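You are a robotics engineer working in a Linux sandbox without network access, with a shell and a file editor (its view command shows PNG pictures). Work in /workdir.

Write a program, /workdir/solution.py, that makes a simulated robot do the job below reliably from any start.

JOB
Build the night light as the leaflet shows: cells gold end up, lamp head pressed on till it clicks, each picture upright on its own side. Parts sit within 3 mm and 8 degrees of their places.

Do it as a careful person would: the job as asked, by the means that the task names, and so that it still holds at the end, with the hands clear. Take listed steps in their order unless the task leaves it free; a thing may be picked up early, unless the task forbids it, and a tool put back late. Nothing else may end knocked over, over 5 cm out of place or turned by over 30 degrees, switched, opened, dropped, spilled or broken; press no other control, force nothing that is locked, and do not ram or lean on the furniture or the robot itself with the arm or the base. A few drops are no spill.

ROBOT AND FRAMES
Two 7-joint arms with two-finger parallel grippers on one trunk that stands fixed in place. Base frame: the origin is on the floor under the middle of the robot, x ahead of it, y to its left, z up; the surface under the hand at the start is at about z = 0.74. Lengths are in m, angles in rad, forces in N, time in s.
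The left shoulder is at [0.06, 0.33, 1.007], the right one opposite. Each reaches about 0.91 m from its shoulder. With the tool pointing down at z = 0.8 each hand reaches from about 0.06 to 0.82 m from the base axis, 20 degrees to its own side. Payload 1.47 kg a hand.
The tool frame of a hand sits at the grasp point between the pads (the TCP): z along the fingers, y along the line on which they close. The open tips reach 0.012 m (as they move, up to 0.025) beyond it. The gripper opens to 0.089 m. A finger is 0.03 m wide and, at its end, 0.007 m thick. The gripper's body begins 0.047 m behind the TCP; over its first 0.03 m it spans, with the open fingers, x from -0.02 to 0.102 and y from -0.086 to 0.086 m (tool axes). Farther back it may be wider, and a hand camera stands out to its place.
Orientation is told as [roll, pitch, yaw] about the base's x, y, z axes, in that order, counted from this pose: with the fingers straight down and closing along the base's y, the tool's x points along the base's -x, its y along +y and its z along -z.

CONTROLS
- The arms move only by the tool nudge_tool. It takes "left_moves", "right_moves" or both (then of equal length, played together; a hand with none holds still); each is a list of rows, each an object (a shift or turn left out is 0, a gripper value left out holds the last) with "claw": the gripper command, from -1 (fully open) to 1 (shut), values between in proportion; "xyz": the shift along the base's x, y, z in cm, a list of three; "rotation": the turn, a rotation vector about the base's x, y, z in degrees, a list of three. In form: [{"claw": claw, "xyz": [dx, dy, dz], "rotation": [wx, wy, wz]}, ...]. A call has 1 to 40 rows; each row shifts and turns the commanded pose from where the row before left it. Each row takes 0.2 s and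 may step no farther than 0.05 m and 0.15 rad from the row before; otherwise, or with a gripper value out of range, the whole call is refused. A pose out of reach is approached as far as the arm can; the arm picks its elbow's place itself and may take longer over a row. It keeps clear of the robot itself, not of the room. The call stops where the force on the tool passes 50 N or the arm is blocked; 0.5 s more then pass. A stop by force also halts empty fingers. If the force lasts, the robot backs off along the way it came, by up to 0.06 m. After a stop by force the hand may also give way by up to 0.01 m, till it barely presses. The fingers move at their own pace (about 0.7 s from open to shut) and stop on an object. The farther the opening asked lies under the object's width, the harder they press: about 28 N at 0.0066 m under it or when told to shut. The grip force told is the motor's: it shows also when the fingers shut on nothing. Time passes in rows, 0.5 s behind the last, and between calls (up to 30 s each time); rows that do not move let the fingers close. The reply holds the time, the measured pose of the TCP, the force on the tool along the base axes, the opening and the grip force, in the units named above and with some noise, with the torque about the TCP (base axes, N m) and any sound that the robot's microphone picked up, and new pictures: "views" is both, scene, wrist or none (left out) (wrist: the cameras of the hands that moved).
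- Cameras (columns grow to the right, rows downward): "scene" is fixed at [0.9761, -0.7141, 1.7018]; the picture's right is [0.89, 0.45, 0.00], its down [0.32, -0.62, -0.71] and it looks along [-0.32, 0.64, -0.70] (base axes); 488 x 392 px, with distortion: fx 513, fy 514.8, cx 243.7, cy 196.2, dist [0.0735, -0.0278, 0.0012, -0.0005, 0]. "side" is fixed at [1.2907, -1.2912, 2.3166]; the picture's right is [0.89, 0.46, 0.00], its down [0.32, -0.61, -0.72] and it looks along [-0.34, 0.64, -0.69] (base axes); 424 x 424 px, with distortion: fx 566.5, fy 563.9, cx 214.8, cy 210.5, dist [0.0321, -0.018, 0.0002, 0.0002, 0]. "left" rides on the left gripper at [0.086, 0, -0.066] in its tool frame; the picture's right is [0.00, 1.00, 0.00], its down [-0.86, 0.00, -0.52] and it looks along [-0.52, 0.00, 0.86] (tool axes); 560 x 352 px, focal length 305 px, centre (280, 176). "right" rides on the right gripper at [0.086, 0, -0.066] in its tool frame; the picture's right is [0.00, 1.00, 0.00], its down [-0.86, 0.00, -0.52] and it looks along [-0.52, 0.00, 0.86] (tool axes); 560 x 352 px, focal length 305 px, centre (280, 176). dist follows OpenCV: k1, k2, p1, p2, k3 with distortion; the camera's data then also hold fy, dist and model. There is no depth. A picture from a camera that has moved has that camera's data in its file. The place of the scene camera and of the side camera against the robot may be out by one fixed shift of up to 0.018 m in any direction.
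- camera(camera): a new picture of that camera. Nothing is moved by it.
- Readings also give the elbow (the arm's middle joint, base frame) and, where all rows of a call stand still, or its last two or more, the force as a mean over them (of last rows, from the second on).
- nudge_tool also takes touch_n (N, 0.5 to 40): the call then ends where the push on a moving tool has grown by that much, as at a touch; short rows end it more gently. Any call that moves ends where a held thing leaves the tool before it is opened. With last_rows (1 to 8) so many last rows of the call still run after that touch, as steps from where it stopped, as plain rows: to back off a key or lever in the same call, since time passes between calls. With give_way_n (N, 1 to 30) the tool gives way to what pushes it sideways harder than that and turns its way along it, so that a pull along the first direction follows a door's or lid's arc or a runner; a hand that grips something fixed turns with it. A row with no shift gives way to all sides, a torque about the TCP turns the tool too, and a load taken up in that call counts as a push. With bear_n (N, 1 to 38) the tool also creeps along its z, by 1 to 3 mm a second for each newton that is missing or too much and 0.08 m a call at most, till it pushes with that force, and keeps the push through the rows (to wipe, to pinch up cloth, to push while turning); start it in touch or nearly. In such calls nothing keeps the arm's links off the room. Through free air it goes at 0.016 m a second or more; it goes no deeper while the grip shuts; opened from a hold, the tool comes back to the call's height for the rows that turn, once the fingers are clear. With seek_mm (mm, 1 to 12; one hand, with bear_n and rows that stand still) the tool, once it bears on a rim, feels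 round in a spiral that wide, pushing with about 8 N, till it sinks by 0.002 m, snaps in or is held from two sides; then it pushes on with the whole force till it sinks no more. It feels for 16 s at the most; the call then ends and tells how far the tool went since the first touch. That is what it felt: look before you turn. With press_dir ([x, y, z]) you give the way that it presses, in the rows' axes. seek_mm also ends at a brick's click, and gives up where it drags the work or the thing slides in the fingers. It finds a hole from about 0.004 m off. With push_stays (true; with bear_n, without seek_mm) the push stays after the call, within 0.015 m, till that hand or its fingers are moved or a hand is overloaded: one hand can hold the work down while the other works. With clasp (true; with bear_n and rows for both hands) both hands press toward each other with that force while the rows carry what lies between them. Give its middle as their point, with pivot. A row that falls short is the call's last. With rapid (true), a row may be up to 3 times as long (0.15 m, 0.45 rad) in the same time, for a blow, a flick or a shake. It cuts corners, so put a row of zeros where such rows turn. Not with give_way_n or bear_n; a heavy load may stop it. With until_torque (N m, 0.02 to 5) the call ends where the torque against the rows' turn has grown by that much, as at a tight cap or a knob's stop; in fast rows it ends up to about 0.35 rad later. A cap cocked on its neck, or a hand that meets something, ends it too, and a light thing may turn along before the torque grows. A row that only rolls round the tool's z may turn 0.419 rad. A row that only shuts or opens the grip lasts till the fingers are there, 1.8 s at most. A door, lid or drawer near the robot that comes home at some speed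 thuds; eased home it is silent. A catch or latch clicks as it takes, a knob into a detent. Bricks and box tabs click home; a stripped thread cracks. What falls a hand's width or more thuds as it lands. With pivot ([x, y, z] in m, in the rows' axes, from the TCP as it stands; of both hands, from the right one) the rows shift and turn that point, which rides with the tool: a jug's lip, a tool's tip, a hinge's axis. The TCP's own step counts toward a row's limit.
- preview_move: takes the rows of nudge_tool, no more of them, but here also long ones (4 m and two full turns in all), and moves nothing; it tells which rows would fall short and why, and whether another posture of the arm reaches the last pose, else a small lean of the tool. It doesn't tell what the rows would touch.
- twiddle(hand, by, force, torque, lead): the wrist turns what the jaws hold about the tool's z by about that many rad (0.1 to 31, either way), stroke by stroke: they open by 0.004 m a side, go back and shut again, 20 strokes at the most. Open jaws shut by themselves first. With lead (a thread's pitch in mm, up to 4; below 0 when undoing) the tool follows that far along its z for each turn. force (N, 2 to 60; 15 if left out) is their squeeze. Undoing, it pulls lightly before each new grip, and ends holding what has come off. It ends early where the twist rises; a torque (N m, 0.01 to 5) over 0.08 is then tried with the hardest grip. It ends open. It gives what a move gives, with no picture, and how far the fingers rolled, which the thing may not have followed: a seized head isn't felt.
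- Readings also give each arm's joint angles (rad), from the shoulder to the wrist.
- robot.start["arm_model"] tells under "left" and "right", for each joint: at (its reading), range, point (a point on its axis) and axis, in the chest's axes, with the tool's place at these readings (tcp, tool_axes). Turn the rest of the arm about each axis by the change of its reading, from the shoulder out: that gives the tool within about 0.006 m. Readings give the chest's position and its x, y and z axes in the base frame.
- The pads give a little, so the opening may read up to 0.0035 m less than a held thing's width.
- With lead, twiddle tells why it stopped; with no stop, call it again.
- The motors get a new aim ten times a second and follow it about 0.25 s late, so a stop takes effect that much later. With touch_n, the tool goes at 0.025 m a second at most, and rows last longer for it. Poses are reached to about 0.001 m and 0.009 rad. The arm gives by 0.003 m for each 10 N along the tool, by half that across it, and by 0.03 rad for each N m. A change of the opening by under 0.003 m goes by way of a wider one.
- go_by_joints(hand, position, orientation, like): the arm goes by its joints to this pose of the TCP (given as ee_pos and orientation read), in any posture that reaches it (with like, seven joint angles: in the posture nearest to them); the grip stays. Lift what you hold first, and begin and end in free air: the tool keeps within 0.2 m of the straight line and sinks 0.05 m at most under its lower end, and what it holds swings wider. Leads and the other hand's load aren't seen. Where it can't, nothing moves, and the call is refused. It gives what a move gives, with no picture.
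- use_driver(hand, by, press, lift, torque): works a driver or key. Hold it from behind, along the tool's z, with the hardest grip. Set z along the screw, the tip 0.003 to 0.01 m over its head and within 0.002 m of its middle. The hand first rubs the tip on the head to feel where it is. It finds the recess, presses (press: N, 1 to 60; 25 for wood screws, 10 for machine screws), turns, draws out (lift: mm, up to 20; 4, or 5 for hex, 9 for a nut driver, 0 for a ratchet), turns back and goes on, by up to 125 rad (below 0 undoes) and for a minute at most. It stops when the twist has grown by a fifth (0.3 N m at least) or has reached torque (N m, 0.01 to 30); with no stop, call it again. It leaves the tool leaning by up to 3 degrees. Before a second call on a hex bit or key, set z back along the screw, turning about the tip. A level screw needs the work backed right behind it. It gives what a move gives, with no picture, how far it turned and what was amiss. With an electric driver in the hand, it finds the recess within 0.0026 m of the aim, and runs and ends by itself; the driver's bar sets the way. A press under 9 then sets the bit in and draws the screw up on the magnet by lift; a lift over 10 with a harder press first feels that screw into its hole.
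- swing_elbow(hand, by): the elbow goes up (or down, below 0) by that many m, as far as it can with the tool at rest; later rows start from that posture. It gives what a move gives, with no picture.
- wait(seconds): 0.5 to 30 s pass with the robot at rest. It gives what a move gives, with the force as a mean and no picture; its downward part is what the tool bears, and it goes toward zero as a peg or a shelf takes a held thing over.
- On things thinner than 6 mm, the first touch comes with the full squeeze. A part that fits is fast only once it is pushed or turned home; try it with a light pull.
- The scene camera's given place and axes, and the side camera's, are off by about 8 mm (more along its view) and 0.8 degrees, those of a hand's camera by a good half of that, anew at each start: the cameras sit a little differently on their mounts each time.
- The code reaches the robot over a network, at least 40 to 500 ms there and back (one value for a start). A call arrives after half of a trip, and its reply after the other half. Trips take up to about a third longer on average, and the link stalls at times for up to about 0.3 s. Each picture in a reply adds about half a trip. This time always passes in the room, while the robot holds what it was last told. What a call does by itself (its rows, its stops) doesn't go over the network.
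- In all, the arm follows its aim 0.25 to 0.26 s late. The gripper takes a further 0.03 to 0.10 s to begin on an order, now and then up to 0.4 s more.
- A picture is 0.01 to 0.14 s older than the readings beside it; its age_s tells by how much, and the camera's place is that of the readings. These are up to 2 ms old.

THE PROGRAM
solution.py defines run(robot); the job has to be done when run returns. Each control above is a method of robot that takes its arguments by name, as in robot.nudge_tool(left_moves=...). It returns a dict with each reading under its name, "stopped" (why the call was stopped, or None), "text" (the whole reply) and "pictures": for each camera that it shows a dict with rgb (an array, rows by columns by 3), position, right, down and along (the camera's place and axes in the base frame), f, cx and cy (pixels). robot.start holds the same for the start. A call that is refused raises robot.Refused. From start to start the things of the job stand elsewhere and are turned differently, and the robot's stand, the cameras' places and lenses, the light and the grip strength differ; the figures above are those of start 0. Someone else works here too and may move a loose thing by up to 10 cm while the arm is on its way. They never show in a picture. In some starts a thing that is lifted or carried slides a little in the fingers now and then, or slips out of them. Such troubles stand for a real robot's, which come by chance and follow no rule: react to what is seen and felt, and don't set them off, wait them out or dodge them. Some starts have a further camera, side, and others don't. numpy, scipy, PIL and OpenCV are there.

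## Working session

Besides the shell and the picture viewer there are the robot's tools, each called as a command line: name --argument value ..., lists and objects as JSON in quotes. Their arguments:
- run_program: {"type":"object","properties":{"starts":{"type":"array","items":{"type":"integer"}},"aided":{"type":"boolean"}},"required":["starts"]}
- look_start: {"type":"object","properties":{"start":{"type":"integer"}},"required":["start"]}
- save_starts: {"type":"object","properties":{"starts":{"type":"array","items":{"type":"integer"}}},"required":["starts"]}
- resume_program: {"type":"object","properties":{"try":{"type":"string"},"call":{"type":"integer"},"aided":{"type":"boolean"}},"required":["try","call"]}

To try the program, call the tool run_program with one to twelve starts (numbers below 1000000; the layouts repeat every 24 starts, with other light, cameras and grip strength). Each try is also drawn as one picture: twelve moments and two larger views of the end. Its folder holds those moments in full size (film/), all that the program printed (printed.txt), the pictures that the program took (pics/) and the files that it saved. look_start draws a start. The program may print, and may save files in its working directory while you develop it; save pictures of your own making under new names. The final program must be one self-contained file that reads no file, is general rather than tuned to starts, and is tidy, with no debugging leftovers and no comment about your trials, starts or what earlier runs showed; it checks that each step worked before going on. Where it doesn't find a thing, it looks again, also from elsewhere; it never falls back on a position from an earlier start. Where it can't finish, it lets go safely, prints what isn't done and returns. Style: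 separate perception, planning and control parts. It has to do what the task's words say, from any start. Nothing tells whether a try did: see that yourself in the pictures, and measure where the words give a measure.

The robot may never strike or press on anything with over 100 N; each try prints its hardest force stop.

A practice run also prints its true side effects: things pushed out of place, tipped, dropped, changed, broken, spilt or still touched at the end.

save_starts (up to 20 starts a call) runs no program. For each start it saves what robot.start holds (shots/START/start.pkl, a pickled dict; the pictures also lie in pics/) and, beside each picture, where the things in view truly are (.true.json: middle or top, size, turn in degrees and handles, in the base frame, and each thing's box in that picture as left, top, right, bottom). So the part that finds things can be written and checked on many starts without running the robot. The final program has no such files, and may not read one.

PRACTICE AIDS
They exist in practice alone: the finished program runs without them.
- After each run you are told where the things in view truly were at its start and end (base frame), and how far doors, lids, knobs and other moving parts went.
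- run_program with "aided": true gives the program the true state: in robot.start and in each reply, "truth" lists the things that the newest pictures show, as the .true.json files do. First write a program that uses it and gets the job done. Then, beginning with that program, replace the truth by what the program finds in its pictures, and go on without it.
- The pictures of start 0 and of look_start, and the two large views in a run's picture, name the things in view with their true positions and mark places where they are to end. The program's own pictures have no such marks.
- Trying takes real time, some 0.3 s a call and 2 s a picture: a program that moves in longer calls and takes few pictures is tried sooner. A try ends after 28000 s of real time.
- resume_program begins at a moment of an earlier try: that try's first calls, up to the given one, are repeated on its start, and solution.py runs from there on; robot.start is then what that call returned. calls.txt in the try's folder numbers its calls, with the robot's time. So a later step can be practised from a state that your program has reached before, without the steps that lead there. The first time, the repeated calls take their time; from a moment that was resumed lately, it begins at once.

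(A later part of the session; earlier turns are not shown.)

```bash
cd /workdir; cat src/d_arm.py src/e_plan.py
```

```text
# ----------------------------------------------------------------------------
# Planning: what the arms can reach
# ----------------------------------------------------------------------------

FINGERS_DOWN = np.diag([-1.0, 1.0, -1.0])


def tool_rotation(heading, tilt=0.0, roll=0.0):
    """The camera faces along heading; a tilt above 0 raises it over the fingers."""
    return Rotation.from_euler("xyz", [roll, tilt, heading]).as_matrix() @ FINGERS_DOWN


def tool_angles(T):
    """Roll, tilt and heading of a tool pose."""
    R = T[:3, :3] @ FINGERS_DOWN
    tilt, heading = np.arctan2(-R[2, 0], norm(R[:2, 0])), np.arctan2(R[1, 0], R[0, 0])
    rest = tool_rotation(heading, tilt).T @ T[:3, :3]
    return np.array([np.arctan2(rest[1, 2], rest[1, 1]), tilt, heading])


def straight(A, B, stride=0.04, twist=0.12):
    """Poses on the straight way from A to B, without A."""
    shift, angle = (B - A)[:3, 3], turn_vector(B[:3, :3] @ A[:3, :3].T)
    count = int(max(norm(shift) / stride, norm(angle) / twist)) + 1
    return [pose(A[:3, 3] + share * shift, turn(share * angle) @ A[:3, :3]) for share in np.arange(1, count + 1) / count]


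class Arm:
    """Kinematics of one arm. Postures have the elbow straight up; methods take one pose or a stack of them."""

    def __init__(self, start, hand):
        model = start["arm_model"][hand]
        chest = pose(start["chest position"], np.array(start["chest axes"]).T)
        undo, self.points, self.axes = chest, [], []
        for angle, point, axis in zip(model["at"], model["point"], unit(np.array(model["axis"]))):
            self.points.append(apply(undo, point))
            self.axes.append(undo[:3, :3] @ axis)
            undo = undo @ about(point, -angle * axis)
        self.home = undo @ pose(model["tcp"], np.array(model["tool_axes"]).T)
        self.shoulder, elbow, wrist = self.points[1::2]
        self.upper, self.fore, self.flange = elbow - self.shoulder, wrist - elbow, self.home[:3, 3] - wrist
        self.sense = np.sign(self.axes[0][2])
        self.limits = np.array(model["range"]).T

    def azimuth(self, point):
        return np.arctan2(point[1] - self.shoulder[1], point[0] - self.shoulder[0])

    def tool_at(self, joints):
        turns = [about(point, angle * axis) for point, axis, angle in zip(self.points, self.axes, joints)]
        return functools.reduce(np.matmul, turns) @ self.home

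    def posture(self, T):
        """The joint angles for a tool pose, and the reach that is left."""
        a, b = norm(self.upper), norm(self.fore)
        axis = T[..., :3, 2]
        flange = T[..., :3, 3] - self.flange[2] * axis - self.shoulder
        forearm = unit(flange)
        for _ in range(6):
            wrist = flange + self.flange[0] * unit(forearm - (forearm * axis).sum(-1, keepdims=True) * axis)
            span = np.clip(norm(wrist), abs(a - b) + 0.01, a + b - 1e-4)
            drop = np.arctan2(norm(wrist[..., :2]), wrist[..., 2])
            lean = drop - np.arccos((a * a + span * span - b * b) / (2 * a * span)) - np.arctan2(*self.upper[::2])
            pitch = drop + np.arccos((b * b + span * span - a * a) / (2 * b * span)) - np.arctan2(*self.fore[::2])
            out = unit(wrist * [1, 1, 0])
            forearm = out * np.sin(pitch)[..., None] + Z * np.cos(pitch)[..., None]
        side = np.cross(Z, out)
        W = np.stack([np.cross(side, forearm), side, forearm], -2) @ T[..., :3, :3] * [-1, -1, 1]
        joints = [self.sense * np.arctan2(out[..., 1], out[..., 0]), lean, 0 * lean, pitch - lean,
                  self.sense * np.arctan2(W[..., 1, 2], W[..., 0, 2]), np.arccos(np.clip(W[..., 2, 2], -1, 1)),
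                  self.sense * np.arctan2(W[..., 2, 1], -W[..., 2, 0])]
        return np.stack(joints, -1), a + b - norm(wrist)

    def strain(self, T):
        """About 0 for an easy pose, more near a limit, infinite out of reach."""
        q, spare = self.posture(T)
        inside = np.all((q > self.limits[0] + 0.14) & (q < self.limits[1] - 0.14), -1)
        possible = inside & (spare > 5 * MM) & (np.abs(q[..., 4]) < 1.7) & (q[..., 5] > 0.18)
        excess = [1 - spare / 0.03, np.abs(q[..., 6]) - 2.3, 2.5 * (0.55 - q[..., 5]), 2 * (q[..., 3] - 2.6)]
        return np.where(possible, sum(np.maximum(e, 0) ** 2 for e in excess) + 0.02 * np.abs(q[..., 6]), np.inf)

# ----------------------------------------------------------------------------
# Planning: grasps and paths
# ----------------------------------------------------------------------------

class Obstacles:
    """The surfaces of the things in the way, as points."""

    def __init__(self, things):
        points = np.vstack([np.zeros((0, 3))] + [apply(thing.pose, thing.shape.surface) for thing in things])
        self.points = points[np.argsort(points[:, 2])]

    def clearance(self, solids, enough=25 * MM, table=True):
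        """The least distance from the solids to anything, below 0 if they cut into it."""
        least = enough
        for frame, half, is_round in solids:
            centre, R = frame[:3, 3], frame[:3, :3]
            extent = np.abs(R) @ half
            if table:
                least = min(least, centre[2] - extent[2] - TABLE)
            extent += max(least, 0)
            near = self.points[np.searchsorted(self.points[:, 2], centre[2] - extent[2]):] - centre
            near = near[(np.abs(near[:, 0]) < extent[0]) & (np.abs(near[:, 1]) < extent[1])] @ R
            if len(near):
                out = np.c_[norm(near[:, :2]) - half[0], np.abs(near[:, 2]) - half[2]] if is_round else np.abs(near) - half
                least = min(least, np.min(norm(np.maximum(out, 0)) + np.minimum(out.max(1), 0)))
        return least


class Grasp:
    """A way to hold a part: the tool's pose on it, the width held, and the opening to come and go with."""

    def __init__(self, point, depth, width, play, heading=0, tilt=0, offset=0, cost=0.0, short=0):
        self.short = short * MM
        self.width, self.opening = width * MM, min(width + 2 * play, 89) * MM
        R = tool_rotation(np.radians(heading), np.radians(tilt))
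        self.local = pose(np.array(point) * MM - R @ (offset * MM, 0, finger_reach(self.width) - depth * MM), R)
        self.cost = cost + (tilt / 35) ** 2 + abs(offset) / 40


Move = collections.namedtuple("Move", "part turned hand grasp holder place")


class Fit:
    """How a kind of part goes into its place. Heights are over its seat, in mm; forces in N."""

    def __init__(self, lift, hover, entry, safe, play, touch, force):
        self.lift = lift * MM       # lifts it out of its holder
        self.hover = hover * MM     # where it is aimed
        self.entry = entry * MM     # where it would meet the rim
        self.safe = safe * MM       # this far in, it stays when let go
        self.play = play * MM       # how far beside the middle it still goes in
        self.touch, self.force = touch, force   # to stop at on the rim, and once it is in


FITS = {"cell": Fit(24, 28, 18, 9, 1.0, 7, 8), "lamp": Fit(20, 49, 39, 26, 2.0, 7, 20),
        "post": Fit(24, 22, 13, 7, 1.0, 9, 9), "panel": Fit(34, 128, 110, 40, 0.8, 4, 9),
        "frame": Fit(20, 19, 9, 5, 1.5, 5, 9), "roof": Fit(20, 20, 10, 5, 1.2, 6, 9)}
HOLDER_FITS = {"cell": Fit(24, 22, 12, 7, 1.0, 6, 6), "post": Fit(24, 22, 12, 7, 1.0, 8, 8),
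               "panel": Fit(34, 36, 24, 12, 0.8, 4, 6)}
PRESS_POINTS = {kind: np.array(point, float) for kind, point in dict(
    cell=(0, 0, 50), lamp=(0, 0, 63), post=(0, 0, 119), panel=(0, 0, 109), frame=(0, 45, 11), roof=(0, 0, 46.5)).items()}
APPROACH = 40 * MM      # the last straight stretch down to a grasp
OVERSHOOT = 6 * MM      # how far beyond its seat a part is sent, so that it is felt to arrive
BRUSHING = 20           # a move in which the fingers may brush against something costs at least this
FINGER = 15.5           # half a finger's width, in mm
TILTS = (0, -12, 12, 24, 35, 45, 55)


def grasps_for(kind):
    if kind == "cell":
        return [Grasp((0, 0, 38), 10, 14, 6, 0, tilt, offset) for tilt in TILTS for offset in (0, -7, 7)]
    if kind == "lamp":
        return [Grasp((0, 0, 39), 12, 46, 8, 0, tilt) for tilt in TILTS]
    if kind == "post":
        return [Grasp((0, 0, 95), 15, 18, 6, heading, tilt) for tilt in TILTS for heading in (0, 90, 180, 270)]
    if kind == "panel":
        return ([Grasp((x, 0, 96), 13, 3, 7, 0, tilt, cost=x / 40) for tilt in TILTS for x in (0, 14)]
                + [Grasp((0, 0, 102), 7, 84, 3, 90, tilt, cost=0.6, short=28 + tilt / 5) for tilt in (0, 12, 22, 27, 30, 34, 40)])
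    if kind == "frame":
        return [Grasp((0, 45.5, 6), 4, 31, 7, heading) for heading in (0, 180)]
    return [Grasp((0, 0, 39.5), 7, 17.4, 7, heading, tilt) for tilt in TILTS for heading in (0, 22.5, 45, 67.5)]


def side_grasp(z, bite, width, play, heading, tilt, cost, short=0):
    """A grasp from the side in which the fingers end that far beyond the part's axis, so that it may lie on the table."""
    lean, side = np.cos(np.radians(tilt)), np.sign(tilt)
    offset = FINGER * np.clip(2 * lean, -1, 1)
    point = turn(Z * np.radians(heading)) @ (-side * (bite - FINGER * abs(lean) + offset * lean), 0, z)
    grasp = Grasp(point, 0, width, play, heading, tilt, side * offset, short=short)
    grasp.cost = 1 + cost + ((abs(tilt) - 50) / 40) ** 2
    return grasp


def pinches():
    """Grasps on a panel's faces all along its edges."""
    edges = [((x, 0, 109), 0) for x in range(-36, 37, 12)] + [((x, 0, 0), 180) for x in range(-36, 37, 12)]
    edges += [((42 * side, 0, z), 90 * side) for z in range(6, 104, 12) for side in (1, -1)]
    grasps = []
    for (point, outwards), slant, (bite, play) in itertools.product(edges, range(-60, 61, 20), ((16, 5), (9, 3))):
        x, _, z = point - turn(Y * np.radians(outwards)) @ Z * bite / 2
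        tilt = wrap(outwards + slant, 360)
        grasps.append(Grasp((x, 0, z), bite / 2, 3, play, 0, tilt, short=128 - z + abs(tilt) / 5))
        grasps[-1].cost = 8 / bite + (slant / 60) ** 2 + (tilt / 90) ** 2 + abs(x) / 60 + (109 - z) / 60
    return grasps


@functools.cache
def rescue_grasps_for(kind):
    """Further grasps, for a part that lies or leans."""
    tilts = [side * tilt for tilt in (45, 55, 65, 90, 115, 135) for side in (1, -1)]
    if kind == "cell":
        return [side_grasp(z, 6, 14, play, 0, tilt, abs(z - 40) / 50 + 1 / play)
                for z in (40, 32, 20, 10) for play in (5, 2.5) for tilt in tilts]
    if kind == "lamp":
        return [side_grasp(z, 14, 46, 6, 0, tilt, abs(z - 40) / 50) for z in (40, 25) for tilt in tilts]
    if kind == "post":
        return [side_grasp(z, 8, 18, play, heading, tilt, abs(z - 80) / 60 + 1 / play) for z in (100, 80, 60, 35, 8)
                for play in (5, 2.5) for heading in (0, 90, 180, 270) for tilt in tilts]
    if kind == "panel":
        return pinches() + [side_grasp(z, bite, 84, 3, 90, tilt, abs(z - 100) / 60 + 1 / bite, 128 - z + abs(tilt) / 5)
                            for z in (100, 80, 55, 25) for bite in (1.8, 6) for tilt in tilts]
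    if kind == "frame":
        return [Grasp((x, 45.5, 6), 4, 31, 5, heading, tilt, cost=abs(x) / 20)
                for x in (0, -10, 10) for heading in (0, 180) for tilt in (0, 20, -20, 40, -40, 55)]
    return []


def way_up(tool):
    """The direction nearest to straight up that leaves what is between the fingers there."""
    return unit(Z - tool[:3, 1] * tool[2, 1])


def crowding(obstacles, grasp, tool):
    """The cost of how near the hand comes to other things at a tool pose; infinite if it is too near."""
    if abs(tool[2, 1]) > 0.7 or lowest(finger_shape(grasp.width).at(tool)) < TABLE - 0.8 * MM:
        return np.inf
    fingers = obstacles.clearance(finger_shape(grasp.width, grasp.opening).at(tool), 5 * MM, table=False)
    body = obstacles.clearance(hand_shape(grasp.opening).at(tool), 18 * MM) if fingers > -2.5 * MM else 0
    cost = (1 - fingers / (5 * MM)) ** 2 * (1 if fingers > 1.2 * MM else 2 * BRUSHING) + (1 - body / (18 * MM)) ** 2
    return cost if body > 5 * MM else np.inf


def best_stance(arm, obstacles, grasp, poses, lift, affordable):
    """Of the poses that a part may have, the best for grasping it and going straight up: its cost and index."""
    tools = poses @ grasp.local
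    strains = arm.strain(tools) + arm.strain(shifted(tools, Z * lift))
    best = np.inf, None
    for k in np.argsort(strains):
        if strains[k] >= min(best[0], affordable):
            break
        cost = strains[k] + crowding(obstacles, grasp, tools[k])
        if cost < best[0]:
            best = cost, k
    return best


def free_spots(obstacles, area, radius, count=8):
    """Points of the area (a convex outline on the table) with at least that much room around them, the roomiest first."""
    low, high = area.min(0), area.max(0)
    spots = grid(np.arange(low[0], high[0], 0.015), np.arange(low[1], high[1], 0.015), [TABLE])
    inside = np.array([cv2.pointPolygonTest(area, tuple(spot[:2]), True) for spot in spots])
    room = np.minimum(cKDTree(obstacles.points[:, :2]).query(spots[:, :2])[0], 2 * inside)
    found = []
    for k in np.argsort(-room):
        if room[k] > radius and all(norm(spots[k] - other) > 0.05 for other in found):
            found.append(spots[k])
    return found[:count]


def lying_poses(part, spot, heading):
    """Poses from which a part, when let go, lies at a spot with its top towards heading; and those in which it leans."""
    shape = part.shape
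    rolls = {"panel": (1, 3), "post": range(4)}.get(part.kind, (0, 2))
    lying = pose(spot, turn(Z * heading) @ turn(Y * np.pi / 2))
    flat = np.array([on_table(shape, lying @ seat(0, 0, 0, k) @ pose(-shape.middle)) for k in rolls])
    hinges = [(np.array(point) * MM, np.array(axis) * np.radians(55) * side) for side in (1, -1)
              for point, axis in (((0, 0, 0), X), ((0, 0, 109), X), ((42, 0, 0), Z), ((-42, 0, 0), Z))]
    tipped = [T @ about(*hinge) for T in flat for hinge in hinges] if part.kind == "panel" else []
    return flat, np.array([on_table(shape, T) for T in tipped if apply(T, shape.middle)[2] > TABLE + 0.01])


def lowest(solids):
    return np.min(solids["frame"][:, 2, 3] - (np.abs(solids["frame"][:, 2, :3]) * solids["half"]).sum(1))


def route(arm, obstacles, body, A, B, joints, arrival=0.0):
    """A way from A to B that keeps the body (solids in the tool frame) clear, or None.

    It goes straight up to a first pose, by the joints to a second, no lower than arrival, and straight down;
    those two poses are returned.
    """

    def room(T):
        return obstacles.clearance(placed(body, T))

    def raised(T, height):
        if height < T[2, 3] + 5 * MM:
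            return T
        inward = unit((arm.shoulder - T[:3, 3]) * [1, 1, 0])
        options = np.array([shifted(T, Z * (height - T[2, 3]) + inward * step) for step in np.arange(0, 0.3, 0.01)])
        return options[np.argmax(arm.strain(options) < max(arm.strain(T), 0.8))]

    def is_free(T, widening):
        return room(T) >= min([22 * MM] + [gap + widening * norm((T - end)[:3, 3]) for gap, end in ends]) - 2 * MM

    ends = [(room(T), T) for T in (A, B)]
    for height in np.arange(min(A[2, 3], B[2, 3]), 1.25, 0.02):
        first, second = raised(A, height), raised(B, max(height, arrival))
        start, end = joints + wrap(arm.posture(first)[0] - arm.posture(A)[0]), arm.posture(second)[0]
        count = int(np.abs(end - start) @ (35, 35, 35, 25, 15, 15, 6)) + 2
        if (all(T is origin or np.isfinite(arm.strain(T)) for T, origin in ((first, A), (second, B)))
                and all(is_free(arm.tool_at(q), 0.15) for q in np.linspace(start, end, count)[1:-1])
                and all(is_free(T, 0) for T in straight(A, first, 0.02) + straight(B, second, 0.02))):
            return first, second
    return None


def next_aim(misses, play):
    """Where to aim beside a hole's measured place, given the offsets at which the part met the rim."""
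    if not misses:
        return np.zeros(3)
    steps = np.arange(-16, 17) * 0.25 * MM
    offsets = grid(steps, steps, [0])

    def enters(aim):
        return 1 / (1 + (norm(offsets - aim) / play) ** 6)

    chance = 1 / (1 + (norm(offsets) / MM) ** 2) ** 2
    for miss in misses:
        chance *= 1 - 0.9 * enters(miss * [1, 1, 0])
    return max(offsets[::2], key=lambda aim: chance @ enters(aim))
```

```bash
cd /workdir; cat src/f_hand.py src/g_move.py
```

```text
# ----------------------------------------------------------------------------
# Control: one arm with its gripper and camera
# ----------------------------------------------------------------------------

FULL_OPENING = 89 * MM
STILL = {"xyz": [0.0, 0.0, 0.0]}
GIVE = 0.8 * MM     # how far the arm stays behind its command for each newton that it presses down with


class Setback(Exception):
    """A step did not go as planned."""


class Hand:
    def __init__(self, robot, name):
        self.robot, self.name = robot, name
        self.arm, self.camera = Arm(robot.start, name), Camera()
        self.mount = Thing(name + " hand", Shape())    # what the hand holds rides on this
        self.bias = np.zeros(3)                        # from the readings to the camera's stated place
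        self.grasp, self.grip_gap, self.sounds = None, 0.0, ""
        self.note(robot.start)

    def note(self, reply):
        self.reply = reply
        if self.name in (reply.get("pictures") or {}):
            self.view = View(reply["pictures"][self.name], self.camera, self.gap)
            self.bias += (self.view.tool - self.tool)[:3, 3]
        self.sounds += str(reply.get("heard", ""))
        part, before = self.held, self.mount.pose
        self.mount.pose = self.tool
        if part and self.gap < max(self.grip_gap - 5 * MM, self.grip_gap / 2):
            part.pose = shifted(part.pose, (before - self.tool)[:3, 3] * 0.6)
            part.lose()
            raise Setback(f"the {part.name} slipped out of the fingers")

    def read(self, key):
        return np.array(self.reply[f"{self.name}_{key}"], float)

    @property
    def tool(self):
        roll, tilt, heading = self.read("orientation")
        return pose(self.read("ee_pos") + self.bias + self.camera.offset, tool_rotation(heading, tilt, roll))

    @property
    def gap(self):
        return round(float(self.read("finger_gap")), 4)

    @property
    def push(self):
        """The force with which it presses down."""
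        return self.read("mean force" if f"{self.name}_mean force" in self.reply else "ft_force")[2]

    @property
    def pads(self):
        return self.tool @ pose(Z * (finger_reach(self.gap) - 12 * MM))

    @property
    def held(self):
        return self.mount.children[0] if self.mount.children else None

    def body(self, gap=None):
        """The solids of the hand and what it holds, in the tool frame."""
        solids = [finger_shape(gap or self.gap).solids, hand_shape(gap or self.gap).solids]
        return np.concatenate(solids + [thing.shape.at(thing.local) for thing in self.mount.children])

    def send(self, rows, **options):
        """Plays rows and returns why they were stopped, if they were."""
        for first in range(0, len(rows), 40):
            self.note(self.robot.nudge_tool(**{self.name + "_moves": rows[first:first + 40]}, **options))
            if self.reply["stopped"]:
                return self.reply["stopped"]
        return None

    def move(self, target, **options):
        """Goes straight to a tool pose."""
        self.ease()
        poses = [self.tool] + straight(self.tool, target)
        rows = [{"xyz": ((B - A)[:3, 3] * 100).tolist(),
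                 "rotation": np.degrees(turn_vector(B[:3, :3] @ A[:3, :3].T)).tolist()} for A, B in zip(poses, poses[1:])]
        self.send(rows, **options)
        self.check_arrival(target)

    def swing(self, target):
        """Goes to a tool pose by the joints, which also sets the elbow up again."""
        try:
            self.note(self.robot.go_by_joints(
                hand=self.name, position=(target[:3, 3] - self.bias - self.camera.offset).tolist(),
                orientation=tool_angles(target).tolist(), like=self.arm.posture(target)[0].tolist()))
        except self.robot.Refused as refusal:
            raise Setback(f"the {self.name} arm's move was refused: {refusal}")
        self.check_arrival(target)

    def check_arrival(self, target):
        if self.reply["stopped"] or norm((self.tool - target)[:3, 3]) > 10 * MM:
            raise Setback(f"the {self.name} arm fell short: {self.reply['stopped'] or 'out of reach'}")

    def rise(self, height, stride=5 * MM, up=Z, **options):
        """Goes straight up or down from where the tool is, in rows of that length."""
        shift = up * height + Z * GIVE * self.push * (self.push > 1.5)
        count = int(norm(shift) / stride) + 1
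        return self.send([{"xyz": (shift * 100 / count).tolist()}] * count, **options)

    def lower(self, height, entry, end, force):
        """Lowers what it holds from one height to another, slowly about the entry and at the end, till it meets that force."""
        rows, height = [], height - GIVE * self.push * (self.push > 1.5)
        while height > end + 0.1 * MM:
            fast = min(height - max(end, 0) - 10 * MM, 40 * MM) if height < entry - 10 * MM else 0
            step = min(max(fast, 1.5 * MM), height - end)
            rows.append({"xyz": [0.0, 0.0, -step * 100]})
            height -= step
        self.send(rows, touch_n=force)

    def ease(self):
        """Stops pressing."""
        if self.push > 2:
            self.rise(0)

    def trim(self, target, point, within=0.7 * MM):
        """Corrects the tool's pose until that point of its frame is close to where it should be."""
        for gain in (1.0, 0.7, 0.6, 0.5):
            error = apply(target, point) - apply(self.tool, point)
            twist = turn_vector(target[:3, :3] @ self.tool[:3, :3].T)
            if norm(error * [1, 1, 0.4]) < within and norm(twist) < 0.012:
                return
            R = turn(twist * gain * (norm(twist) > 0.006)) @ self.tool[:3, :3]
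            self.move(pose(apply(self.tool, point) + gain * error - R @ point, R))

    def look(self):
        self.send([STILL], views="wrist")
        return self.view

    def set_opening(self, opening):
        if abs(self.gap - opening) > 1.5 * MM:
            self.send([{"claw": claw_for(opening)}])

    def grip(self, part, width):
        """Shuts the fingers on a part and says whether they found its width."""
        self.send([{"claw": 1.0}])
        if not max(width - 4 * MM, width / 2) < self.gap < width + 3 * MM:
            return False
        self.grip_gap = self.gap
        part.attach(self.mount, inverse(self.tool) @ part.pose)
        return True

    def release(self, opening):
        self.ease()
        part = self.held
        if part:
            part.attach(None, part.pose)
        self.set_opening(opening)


def claw_for(opening):
    return float(np.clip(1 - 2 * opening / FULL_OPENING, -1, 1))

# ----------------------------------------------------------------------------
# Control: moving about and looking
# ----------------------------------------------------------------------------

MOUNT_SPREAD = np.array([0.004, 0.004, 0.008, 0.008, 0.008, 0.008])


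class Moved(Setback):
    """A thing was found at another place."""


class Workplace:
    """Both hands and what they know of the table."""

    def __init__(self, robot):
        self.robot, self.kit = robot, Kit()
        self.eyes = Eyes(self.kit)
        self.hands = [Hand(robot, name) for name in HANDS]
        self.active = None
        self.usual_support = {}     # for things that are hard to see
        self.area = None            # the outline of a part of the table
        self.knocked = {}           # parts that may be pushed askew, each with the part that fell against it

    # Moving

    def obstacles(self, *but):
        return Obstacles(thing for thing in self.kit.known()
                         if thing not in but and all(thing.root is not hand.mount for hand in self.hands))

    def go(self, hand, target, watch=None):
        """Takes the hand to a pose, after the other one has made way."""
        if self.active is not hand:
            for other in self.hands:
                if other is not hand:
                    self.park(other)
            self.active = hand
        self.travel(hand, target, watch)

    def park(self, hand):
        target = pose((0.33, np.sign(hand.arm.shoulder[1]) * 0.45, 1.09), tool_rotation(np.pi))
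        if norm(hand.tool - target).max() > 0.02:
            self.travel(hand, target)

    def travel(self, hand, target, watch=None):
        """Goes up, across and down. Before it goes lower than the top of watch, it looks that this is in its place."""
        hand.ease()
        here, body = hand.tool, hand.body()
        dip = watch.top() + 8 * MM - lowest(placed(body, target)) if watch else 0
        way = route(hand.arm, self.obstacles(), body, here, target, hand.read("joint angles"), target[2, 3] + dip)
        if way is None:
            raise Setback(f"there is no free way for the {hand.name} arm")
        if way[0] is not here:
            hand.move(way[0])
        hand.swing(way[1])
        if dip > 15 * MM:
            self.follow(hand, hand.look(), watch)
        if way[1] is not target:
            hand.move(target, **({"touch_n": 8} if hand.held else {}))

    # Looking

    def look_from(self, hand, target):
        self.go(hand, target)
        if not hand.held:
            hand.set_opening(FULL_OPENING)
        return hand.look()

    def look_down(self, hand, spot, height):
        arm = hand.arm
        azimuth = arm.azimuth(spot)
        R = tool_rotation(azimuth + np.pi, np.radians(31))
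        for distance in np.arange(max(norm((spot - arm.shoulder)[:2]), 0.42), 0.3, -0.02):
            eye = np.r_[arm.shoulder[:2] + distance * np.array([np.cos(azimuth), np.sin(azimuth)]), height]
            target = pose(eye - R @ CAMERA_MOUNT[:3, 3], R)
            if arm.strain(target) < 0.5:
                break
        return self.look_from(hand, target)

    def look_around(self, hand, point, distance=0.2):
        """Views of a point from several sides, as far as the hand gets there."""
        views, obstacles = [], self.obstacles()
        body = hand.body(None if hand.held else FULL_OPENING)
        for turned in (-1.9, 0.0, 1.9):
            heading = hand.arm.azimuth(point) + np.pi + turned
            for tilt, far in itertools.product((0, 20, 40), (distance, distance + 0.05, distance + 0.1)):
                R = tool_rotation(heading, np.radians(tilt if turned == 0 else 0))
                target = pose(point - R @ apply(CAMERA_MOUNT, Z * far), R)
                if hand.arm.strain(target) < 0.7 and obstacles.clearance(placed(body, target)) > 0.02:
                    views.append(self.look_from(hand, target))
                    break
        return views

    def nearest_hand(self, point):
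        return min(self.hands, key=lambda hand: norm((point - hand.arm.shoulder)[:2]) - 0.1 * (hand is self.active))

    def find(self, thing, centre, radius, views):
        """Searches the views for a thing on the table, adding views from other places till it is found."""
        for x, y in ((0, 0), (-1, 1), (-1, -1), (1, -1), (1, 1), (0, 0)):
            if len(views) > 1:
                before, confidence = thing.pose, self.eyes.search(views, thing, centre, radius)
                log("search", thing.name, confidence, thing.pose[:3, 3])
                if confidence > FOUND:
                    return
                thing.pose = before
            spot = centre + np.array([x, y, 0]) * radius / 2
            views.append(self.look_down(self.nearest_hand(spot), spot, 1.15))
        raise Setback(f"the {thing.name} was not found")

    def follow(self, hand, view, thing):
        """Measures a thing on the table again. If it is not there, looks for it and raises Moved."""
        before, middle = thing.pose, thing.middle
        enough = min(IN_PLACE, 0.85 * self.usual_support.get(thing, 1))
        support = self.eyes.refit([view], thing, enough)
        if support is None or support >= enough:
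            return
        show(self, view, "gone")
        if thing in self.kit.parts:
            thing.lose()
            self.recover(thing)
        else:
            self.find(thing, middle, 0.16, [])
            thing.pose = min(thing.pose @ symmetries(thing.shape), key=lambda T: abs(wrap(yaw_of(T) - yaw_of(before))))
        if norm(thing.middle - middle) < 4 * MM:
            self.usual_support[thing] = support
        raise Moved(f"the {thing.name} keeps moving")

    def examine(self, part, views=()):
        """Measures a part from close by, in whatever pose it has. Says whether it is there; if not, it counts as lost."""
        views = list(views) + self.look_around(self.nearest_hand(part.middle), part.middle)
        part.attach(None, part.pose)
        confidence = self.eyes.make_out(views, part)
        log("examined", part.name, confidence, part.middle, part.pose[:3, 2])
        if confidence > MADE_OUT:
            self.eyes.settle(part)
            log("settled", part.parent and part.parent.name, part.middle, part.pose[:3, 2])
        for view in views[-3:]: show(self, view, "examined")
        if confidence <= MADE_OUT:
            part.lose()
        return confidence > MADE_OUT

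    def check_others(self, views, fallen, spot):
        """Notes the parts that another one has knocked when it fell at that spot."""
        for part in self.kit.parts:
            if part is not fallen and part.pose is not None and norm((part.middle - spot)[:2]) < 0.25:
                support, count = self.eyes.support(views, part)
                log("other", part.name, support, count)
                if support < 0.5 and count > 80:
                    holder, place = part.parent, part.local
                    if not self.examine(part, views[-4:]):
                        part.attach(holder, place)
                    elif part.parent:
                        continue
                    self.knocked[part] = fallen

    def recover(self, part):
        """Looks for a lost part, first where it was last seen and then all around."""
        centre, views = apply(part.last_seen, part.shape.middle) * (1, 1, 0) + Z * TABLE, []
        for x, y in ((0, 0), (-0.1, 0.1), (-0.1, -0.1), (0.1, -0.1), (0.1, 0.1), (0, 0.25), (0, -0.25)):
            spot = centre + (x, y, 0)
            new = self.look_around(self.nearest_hand(spot), spot, 0.34)
            views += new + [self.look_down(self.nearest_hand(spot), spot, 1.13)]
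            for view in views[-len(new) - 1:]: show(self, view, "lost")
            for holder in (self.kit.base, self.kit.tray, self.kit.rack):
                self.eyes.refit(views, holder, 0.5)
            for part.pose in self.eyes.search_fallen(views, part, spot, 0.24)[:2]:
                if self.examine(part, views[-4:]):
                    self.check_others(views, part, centre)
                    return
            if not x and not y:
                self.check_others(views, part, centre)
        part.last_seen = pose(centre)
        raise Setback(f"the {part.name} was not found")

    # The first survey

    def survey(self):
        """Finds all things and calibrates the hand cameras on them."""
        kit, scene = self.kit, self.robot.start["pictures"]["scene"]
        middle = scene["position"] + scene["along"] * (TABLE + 0.04 - scene["position"][2]) / scene["along"][2]
        for hand in self.hands:
            hand.rise(max(1.09 - hand.tool[2, 3], 0), 0.04)
        left, right = self.hands
        views = [self.look_down(hand, middle + (x, y, 0), 1.17)
                 for hand, x, y in ((left, -0.12, 0.1), (left, 0.1, 0.1), (right, -0.1, -0.15), (right, 0.12, -0.15))]
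        for thing in kit.loose:
            self.find(thing, middle, 0.45, views)
        for hand in (right, left):
            views += self.look_around(hand, apply(kit.base.pose, Z * 0.02))
        tray_middle = apply(kit.tray.pose, (0, 0.027, 0.09))
        views += self.look_around(self.nearest_hand(tray_middle), tray_middle)
        spreads = {left.camera: np.r_[MOUNT_SPREAD, 0, 0, 0.002], right.camera: np.r_[MOUNT_SPREAD, 0.002, 0.002, 0.002]}
        marks = kit.base, kit.frame, kit.tray, kit.rack
        for _ in range(3):
            worst = self.eyes.calibrate(views, marks, spreads)
            log("calibrated", worst)
            if worst > IN_PLACE:
                break
        self.eyes.find_tab(views)
        self.eyes.sort_panels(views)
        for post in kit.posts:
            self.eyes.find_grooves(views, post)
        self.eyes.fit(views, {thing: self.eyes.resting(thing) for thing in marks}, spreads)
        for hand in self.hands:
            hand.mount.pose = hand.tool
            log("camera", hand.name, hand.camera.error * 1000)
        for thing in (kit.lamp, kit.roof, kit.leaflet):
            self.eyes.locate(views, thing, reach=9 * MM)
        for thing in kit.loose:
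            log("found", thing.name, thing.pose[:3, 3], np.degrees(yaw_of(thing.pose)), self.eyes.confidence(views, thing))
        feet = [apply(thing.pose, thing.shape.surface) for thing in kit.loose if thing is not kit.leaflet]
        feet.append(apply(kit.leaflet.pose, grid((-0.2, 0.2), [0], [0])))
        self.area = cv2.convexHull(np.float32(np.vstack(feet)[:, :2]))[:, 0]
```

```bash
cd /workdir; cat src/h_job.py src/i_run.py; cat tmp/stress.py; cat tmp/lg.sh; cat build.sh
```

```text
# ----------------------------------------------------------------------------
# Control: the job
# ----------------------------------------------------------------------------

class Job(Workplace):

    # Deciding what to do next

    def fit_for(self, part, holder):
        return (FITS if holder is self.kit.base else HOLDER_FITS)[part.kind]

    def stance(self, hand, obstacles, grasp, part, holder, poses, affordable=np.inf):
        """Of the poses on a holder (or on the table) the best to bring a part to with a grasp: its cost and index."""
        if holder is None:
            return best_stance(hand.arm, obstacles, grasp, poses, APPROACH, affordable)
        fit, short = self.fit_for(part, holder), grasp.short * (holder is self.kit.base)
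        if short > 0.9 * (fit.entry - fit.safe):
            return np.inf, None
        return best_stance(hand.arm, obstacles, grasp, shifted(holder.pose @ poses, Z * short), fit.hover - short, affordable)

    def plan(self, part, grasps, goals, best=(np.inf, None)):
        """The cheapest way to bring a part to one of the goals: each a holder, poses on that and a cost, cheapest first.

        Returns the cost and a Move, or best if none is cheaper.
        """
        obstacles, turns = self.obstacles(part), symmetries(part.shape)
        for grasp, hand in itertools.product(sorted(grasps, key=lambda grasp: grasp.cost), self.hands):
            cost = grasp.cost + 0.08 * (hand is not self.active)
            pick, k = best_stance(hand.arm, obstacles, grasp, part.pose @ turns, APPROACH, best[0] - cost)
            for holder, poses, extra in goals:
                if cost + pick + extra >= best[0]:
                    break
                put, n = self.stance(hand, obstacles, grasp, part, holder, poses, best[0] - cost - pick - extra)
                if cost + pick + put + extra < best[0]:
                    best = cost + pick + put + extra, Move(part, turns[k], hand, grasp, holder, poses[n])
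        return best

    def plan_fitting(self, part, place):
        goals = [(self.kit.base, place @ symmetries(part.shape), 0)]
        best = self.plan(part, grasps_for(part.kind), goals)
        if best[0] > BRUSHING and part.parent is None and part.kind in ("post", "panel", "frame"):
            return self.plan(part, rescue_grasps_for(part.kind), goals, best)
        return best

    def plan_stopover(self, part, best):
        """The cheapest way to set a part down elsewhere, if that is better than the best so far."""
        goals = [(holder, poses, cost) for holder, poses, cost in self.stopovers(part)
                 if holder is None or holder is not part.parent or norm((poses[0] - part.local)[:3, 3]) > MM]
        return self.plan(part, grasps_for(part.kind) + rescue_grasps_for(part.kind), goals, best)

    def stopovers(self, part):
        """Goals at which a part can be set down to be gripped anew."""
        shape, obstacles, turns = part.shape, self.obstacles(part), symmetries(part.shape)
        goals = [(holder, place @ turns, 0.5) for holder, place in self.kit.places_of(part) if holder is not self.kit.base]
        extent = shape.surface - shape.middle
        if part.kind not in ("post", "panel"):
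            yaws = np.array([upright(0, 0, 0, yaw) for yaw in np.arange(24) * np.pi / 12])
            for spot in free_spots(obstacles, self.area, norm(extent[:, :2]).max() + 0.02):
                goals.append((None, shifted(yaws, spot), 2 * abs(self.distance(spot) - 0.5)))
        for spot in free_spots(obstacles, self.area, 0.04) if part.kind not in ("frame", "roof") else ():
            inwards = self.nearest_hand(spot).arm.azimuth(spot) + np.pi     # with its top that way it is easy to grip
            for aside in np.radians(np.arange(-180, 180, 30)):
                flat, tipped = lying_poses(part, spot, inwards + aside)
                room = obstacles.clearance(shape.at(flat[0]), 0.04, table=False)
                cost = 4 + abs(aside) + 4 * abs(self.distance(spot) - 0.55) + (0.04 - room) / 0.015
                if room > 0.015:
                    goals += [(None, flat, cost)] + [(None, tipped, cost + 3)] * bool(len(tipped))
        return sorted(goals, key=lambda goal: goal[2])

    def distance(self, point):
        return min(norm((point - hand.arm.shoulder)[:2]) for hand in self.hands)

    def choose(self, parts, stopover=False):
        """Shares out a step's places among its parts and takes the hardest pair first, by a stopover if need be."""
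        places = [[T for holder, T in self.kit.places_of(part) if holder is self.kit.base] for part in parts]
        plans = [[self.plan_fitting(part, T) for T in own] or [(np.inf, None)] for part, own in zip(parts, places)]
        shares = itertools.product(*[range(len(own)) for own in plans])
        share = min(([own[k] for own, k in zip(plans, order)] for order in shares if len(plans[0]) < len(parts) or len(set(order)) == len(parts)),
                    key=lambda chosen: sum(min(cost, 50) for cost, _ in chosen))
        share = [self.plan_stopover(part, (cost + BRUSHING * stopover, move)) if cost > BRUSHING or stopover else (cost, move)
                 for part, (cost, move) in zip(parts, share)]
        share = [(cost, move) for cost, move in share if move]
        if not share:
            raise Setback(f"no grasp reaches both the {parts[0].name} and its place")
        cost, move = max(share, key=lambda plan: (plan[0] < BRUSHING, plan[1].part.parent is None, plan[0]))
        log("cost", cost)
        return move

    # Handling a part

    def pick(self, hand, part, grasp):
        tips, up = Z * finger_reach(grasp.width), way_up(part.pose @ grasp.local)
        self.go(hand, shifted(part.pose @ grasp.local, up * APPROACH), watch=part.root)
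        hand.set_opening(grasp.opening)
        view = hand.look()
        self.follow(hand, view, part.root)
        show(self, view, "pick")
        target = part.pose @ grasp.local
        hand.trim(shifted(target, up * APPROACH), tips, min(1.2 * MM, (grasp.opening - grasp.width) / 6))
        hand.rise((target - hand.tool)[:3, 3] @ up, up=up, touch_n=4)
        reached = hand.tool[2, 3] < target[2, 3] + 4 * MM
        if reached:
            hand.trim(target, tips, 1.0 * MM)
        if not (reached and hand.grip(part, grasp.width)):
            self.let_go(hand, grasp)
            part.lose()
            raise Setback(f"the fingers missed the {part.name}")
        log("gripped", hand.gap, part.local[:3, 3] * 1000, inverse(grasp.local)[:3, 3] * 1000)
        hand.rise(FITS[part.kind].lift, up=up)
        self.measure_held(hand, hand.look())

    def measure_held(self, hand, view):
        part = hand.held
        before = part.pose
        support = self.eyes.in_hand(view, part, hand.pads)
        log("in hand", (inverse(before) @ part.pose)[:3, 3] * 1000, np.degrees(turn_vector((inverse(before) @ part.pose)[:3, :3])), support)
        show(self, view, "held")

    def let_go(self, hand, grasp):
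        hand.release(grasp.opening)
        hand.rise(APPROACH, 8 * MM, up=way_up(hand.tool))

    def deliver(self, hand, grasp, holder, place):
        """Brings the held part to a place of a holder, or to a pose on the table, and checks that it is there."""
        part = hand.held
        if holder:
            hand.sounds = ""
            height = self.put(hand, grasp, holder, place)
            if part is self.kit.lamp and "snap" not in hand.sounds:
                self.press_home(part, height)
            self.inspect(hand, part, abs(height) < 4 * MM and hand is self.active)
            return
        self.go(hand, shifted(place @ inverse(part.local), Z * 0.025))
        self.measure_held(hand, hand.look())
        hand.trim(shifted(place @ inverse(part.local), Z * 0.025), part.local[:3, 3], 2 * MM)
        hand.rise(-0.025 - OVERSHOOT, 1.5 * MM, touch_n=2)
        self.let_go(hand, grasp)
        part.pose = place
        self.examine(part)

    def put(self, hand, grasp, holder, place):
        """Brings the held part into a place of a holder and lets go of it. Returns how far it stood too high."""
        part, poses, misses = hand.held, place @ symmetries(hand.held.shape), []
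        for _ in range(4):
            _, k = self.stance(hand, self.obstacles(), grasp, part, holder, poses)
            if k is None:
                raise Setback(f"the place of the {part.name} is out of reach")
            try:
                hover = shifted(holder.pose @ poses[k] @ inverse(part.local), Z * self.fit_for(part, holder).hover)
                self.go(hand, hover, watch=holder)
                while len(misses) < 9:
                    height = self.insert(hand, grasp.short * (holder is self.kit.base), holder, poses[k], misses)
                    if height is not None:
                        self.let_go(hand, grasp)
                        part.attach(holder, poses[k])
                        return height
                break
            except Moved:
                continue
        raise Setback(f"the {part.name} does not go into its place")

    def insert(self, hand, short, holder, place, misses):
        """One try from above, down to short of the seat. Returns how far the part ended over that, or None if it met the rim."""
        part, view = hand.held, hand.look()
        self.follow(hand, view, holder)
        self.measure_held(hand, view)
        fit, seated = self.fit_for(part, holder), holder.pose @ place

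        def error():
            return (part.pose - seated)[:3, 3]

        aim = next_aim(misses, fit.play) + Z * fit.hover
        hand.trim(shifted(seated @ inverse(part.local), aim), part.local[:3, 3])
        log("  aim", aim * 1000, error() * 1000, np.degrees(turn_vector(part.pose[:3, :3] @ seated[:3, :3].T)))
        hand.lower(error()[2], fit.entry, short or -OVERSHOOT, fit.touch)
        log("  down", error() * 1000, hand.push)
        if fit.entry - fit.safe > error()[2] > short + 3 * MM:
            hand.lower(error()[2], fit.entry, short or -OVERSHOOT, fit.force)
            log("  more", error() * 1000, hand.push)
        landed = error()
        if landed[2] < fit.entry - fit.safe and not short:
            hand.ease()
            self.measure_held(hand, hand.look())
            log("  seen", error() * 1000)
        if error()[2] < fit.entry - fit.safe:
            return error()[2] - short
        log("  MISS")
        misses.append(landed)
        hand.rise(fit.hover - error()[2])
        return None

    def inspect(self, hand, part, close_look):
        """Checks that a part sits in its place, and presses it home if it stands too high."""
        holder, place = part.parent, part.local
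        views = [hand.look()] if close_look else []
        for _ in range(4):
            part.local = place
            views = views or self.look_around(hand, apply(part.pose, PRESS_POINTS[part.kind] * MM))
            self.eyes.refit(views, holder)
            height, support = self.eyes.height_in_place(views, part)
            log("placed", height * 1000, support, len(views))
            for view in views[:2]: show(self, view, "after")
            if support > IN_PLACE and height < 2 * MM:
                part.local = place
                return
            if not close_look:
                if support < IN_PLACE:
                    break
                self.press_home(part, height)
            views, close_look = [], False
        part.lose()
        raise Setback(f"the {part.name} does not sit in its place")

    def press_home(self, part, height):
        """Presses on a part with shut fingers."""
        obstacles, point = self.obstacles(part), PRESS_POINTS[part.kind]
        poses = part.pose @ symmetries(part.shape)
        poses = poses[poses[:, 2] @ np.r_[point * MM, 1] > np.max(poses[:, 2] @ np.r_[point * MM, 1]) - MM]
        options = []
        for tilt, heading, hand in itertools.product((0, 12, 24, 35), (0, 90, 180, 270), self.hands):
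            grasp = Grasp(point, 0, 0, 0, heading, tilt)
            cost, k = best_stance(hand.arm, obstacles, grasp, poses, 0.02, np.inf)
            if k is not None:
                options.append((cost + grasp.cost + 0.1 * (hand is not self.active), hand, poses[k] @ grasp.local))
        if not options:
            raise Setback(f"the {part.name} can't be pressed home")
        _, hand, target = min(options, key=lambda option: option[0])
        hand.set_opening(0)
        self.go(hand, shifted(target, Z * 0.02))
        hand.rise(-0.045 - height, 1.5 * MM, touch_n=FITS[part.kind].force + 8)
        hand.rise(0.03)

    def set_aside(self, hand):
        """Sets the held part down wherever that can be done."""
        part, grasp, obstacles, options = hand.held, hand.grasp, self.obstacles(), []
        for holder, poses, extra in self.stopovers(part):
            cost, k = self.stance(hand, obstacles, grasp, part, holder, poses)
            if k is not None:
                options.append((cost + extra, holder, poses[k]))
        if not options:
            raise Setback(f"there is no place to set the {part.name} down")
        self.deliver(hand, grasp, *min(options, key=lambda option: option[0])[1:])

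    # The whole job

    def carry_out(self, move):
        part, turned, hand, grasp, holder, place = move
        log("==", part.name, hand.name, np.degrees(tool_angles(grasp.local)), grasp.width, holder and holder.name, place[:3, 3], place[:3, 2])
        part.pose, hand.grasp = part.pose @ turned, grasp
        self.pick(hand, part, grasp)
        self.deliver(hand, grasp, holder, place)
        truth_log(self, part.name)

    def relieve_knocked(self):
        """Takes away what has fallen against other parts, and sees whether those have sprung back."""
        for fallen in set(self.knocked.values()):
            if fallen.parent is None:
                self.carry_out(self.choose([fallen], stopover=True))
        while self.knocked:
            part, _ = self.knocked.popitem()
            if part.pose is not None:
                self.examine(part)

    def advance(self):
        """Makes the next move."""
        for hand in self.hands:
            if hand.held:
                self.set_aside(hand)
        lost = [part for part in self.kit.parts if part.pose is None]
        if lost:
            self.recover(lost[0])
        elif self.knocked:
            self.relieve_knocked()
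        else:
            self.carry_out(self.choose(self.kit.missing()[0]))

    def build(self):
        """Works through the leaflet till it is done or the moves stop bringing it further."""
        self.survey()
        fewest, moves = len(self.kit.parts), 0
        while self.kit.missing() or self.knocked:
            left = sum(map(len, self.kit.missing()))
            fewest, moves = min(fewest, left), 1 if left < fewest else moves + 1
            try:
                self.advance()
            except Setback as setback:
                log("SETBACK", setback)
                if moves >= 14:
                    raise
            if moves > 20:
                raise Setback("the moves bring it no further")

    def clear_hands(self):
        """Sets down what the hands still hold and takes them out of the way."""
        def drop_gently(hand):
            hand.rise(TABLE - hand.tool[2, 3], touch_n=2)
            self.let_go(hand, hand.grasp)

        for hand in sorted(self.hands, key=lambda hand: hand is not self.active):
            for way_out in (self.set_aside, drop_gently):
                with contextlib.suppress(Setback, self.robot.Refused):
                    if hand.held:
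                        way_out(hand)
            with contextlib.suppress(Setback, self.robot.Refused):
                self.park(hand)


def run(robot):
    job = Job(robot)
    try:
        job.build()
    except Exception as trouble:
        log(traceback.format_exc())
        print(f"Stopped: {trouble}")
    job.clear_hands()
    missing = [part.name for parts in job.kit.missing() for part in parts]
    print("Not fitted: " + ", ".join(missing) if missing else "The night light is built.")

# ---- deliberate drops, to practise the recovery ----
import zlib
_swing = Hand.swing
PLAN = {}
COUNT = dict(cell=2, lamp=1, post=4, panel=4, frame=1, roof=1)
def _drop_swing(hand, target):
    if not PLAN:
        seed = zlib.crc32(np.array(hand.robot.start['pictures']['scene']['position']).round(3).tobytes())
        PLAN['rng'] = rng = np.random.default_rng(seed + SALT)
        PLAN['todo'] = {k: int(rng.integers(COUNT[k])) for k in KINDS[rng.integers(len(KINDS))]}
        log('drop plan', PLAN['todo'])
    part, rng = hand.held, PLAN['rng']
    if part and part.kind in PLAN['todo'] and not getattr(part, 'was_carried', False):
        part.was_carried = True
        PLAN['todo'][part.kind] -= 1
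        if PLAN['todo'][part.kind] < 0:
            del PLAN['todo'][part.kind]
            q0 = hand.read('joint angles'); q1 = hand.arm.posture(target)[0]; qa = hand.arm.posture(hand.tool)[0]
            P = [hand.arm.tool_at(qa + s * (q1 - qa)) for s in np.linspace(0, 1, 200)]
            way = np.cumsum([0] + [max(norm((B - A)[:3, 3]) / 0.025, norm(turn_vector(B[:3, :3] @ A[:3, :3].T)) / 0.12) for A, B in zip(P, P[1:])])
            P = [P[min(i, 199)] for i in np.searchsorted(way, np.arange(0, way[-1] + 1))]
            rows = [{"xyz": ((B - A)[:3, 3] * 100).tolist(), "rotation": np.degrees(turn_vector(B[:3, :3] @ A[:3, :3].T)).tolist()} for A, B in zip(P, P[1:])]
            k = int(rng.integers(max(len(rows) - 1, 1))); grip, hand.grip_gap = hand.grip_gap, 0
            rows[k]['claw'] = claw_for(grip + 0.012)
            where = P[k] @ inverse(hand.tool) @ P[0] @ part.local if 0 else P[k] @ part.local
            hand.send(rows[:k + 4]); hand.send([STILL] * 5)
            log('DROP', part.name, k, len(rows), apply(where, part.shape.middle)); NOTED.append('DROP ' + part.kind)
            part.lose(); hand.send([{'claw': 1.0}]); hand.look()
            truth_log_all(hand.robot)
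            raise Setback(f'the {part.name} slipped out of the fingers')
    _swing(hand, target)
Hand.swing = _drop_swing
def truth_log_all(robot):
    for t in robot.last.get('truth') or []: log('   truth', t['name'], np.array(t['centre']), t.get('yaw'), t.get('tilt'))
SALT = 0
KINDS = (('lamp', 'panel'), ('post', 'panel'), ('post', 'frame'), ('panel', 'roof'), ('lamp', 'roof', 'frame'))
#!/bin/bash
# lg.sh RUN FROM_PATTERN N [extra pattern]: the main lines of a log
grep -v "^      #" runs/$1/log.txt | sed -n "/$2/,\$p" | grep -E "^(DROP|SETBACK|examined|settled|==|placed|gripped|search|  MISS|other.* 0\.[0-4]${4:+|$4})" | uniq | head -$3 | cut -c1-140
#!/bin/bash
# build.sh [extra files]: concatenates the source into solution.py
cd /workdir; cat src/[a-z]_*.py "$@" > solution.py; python3 -m py_compile solution.py && wc -l solution.py
```

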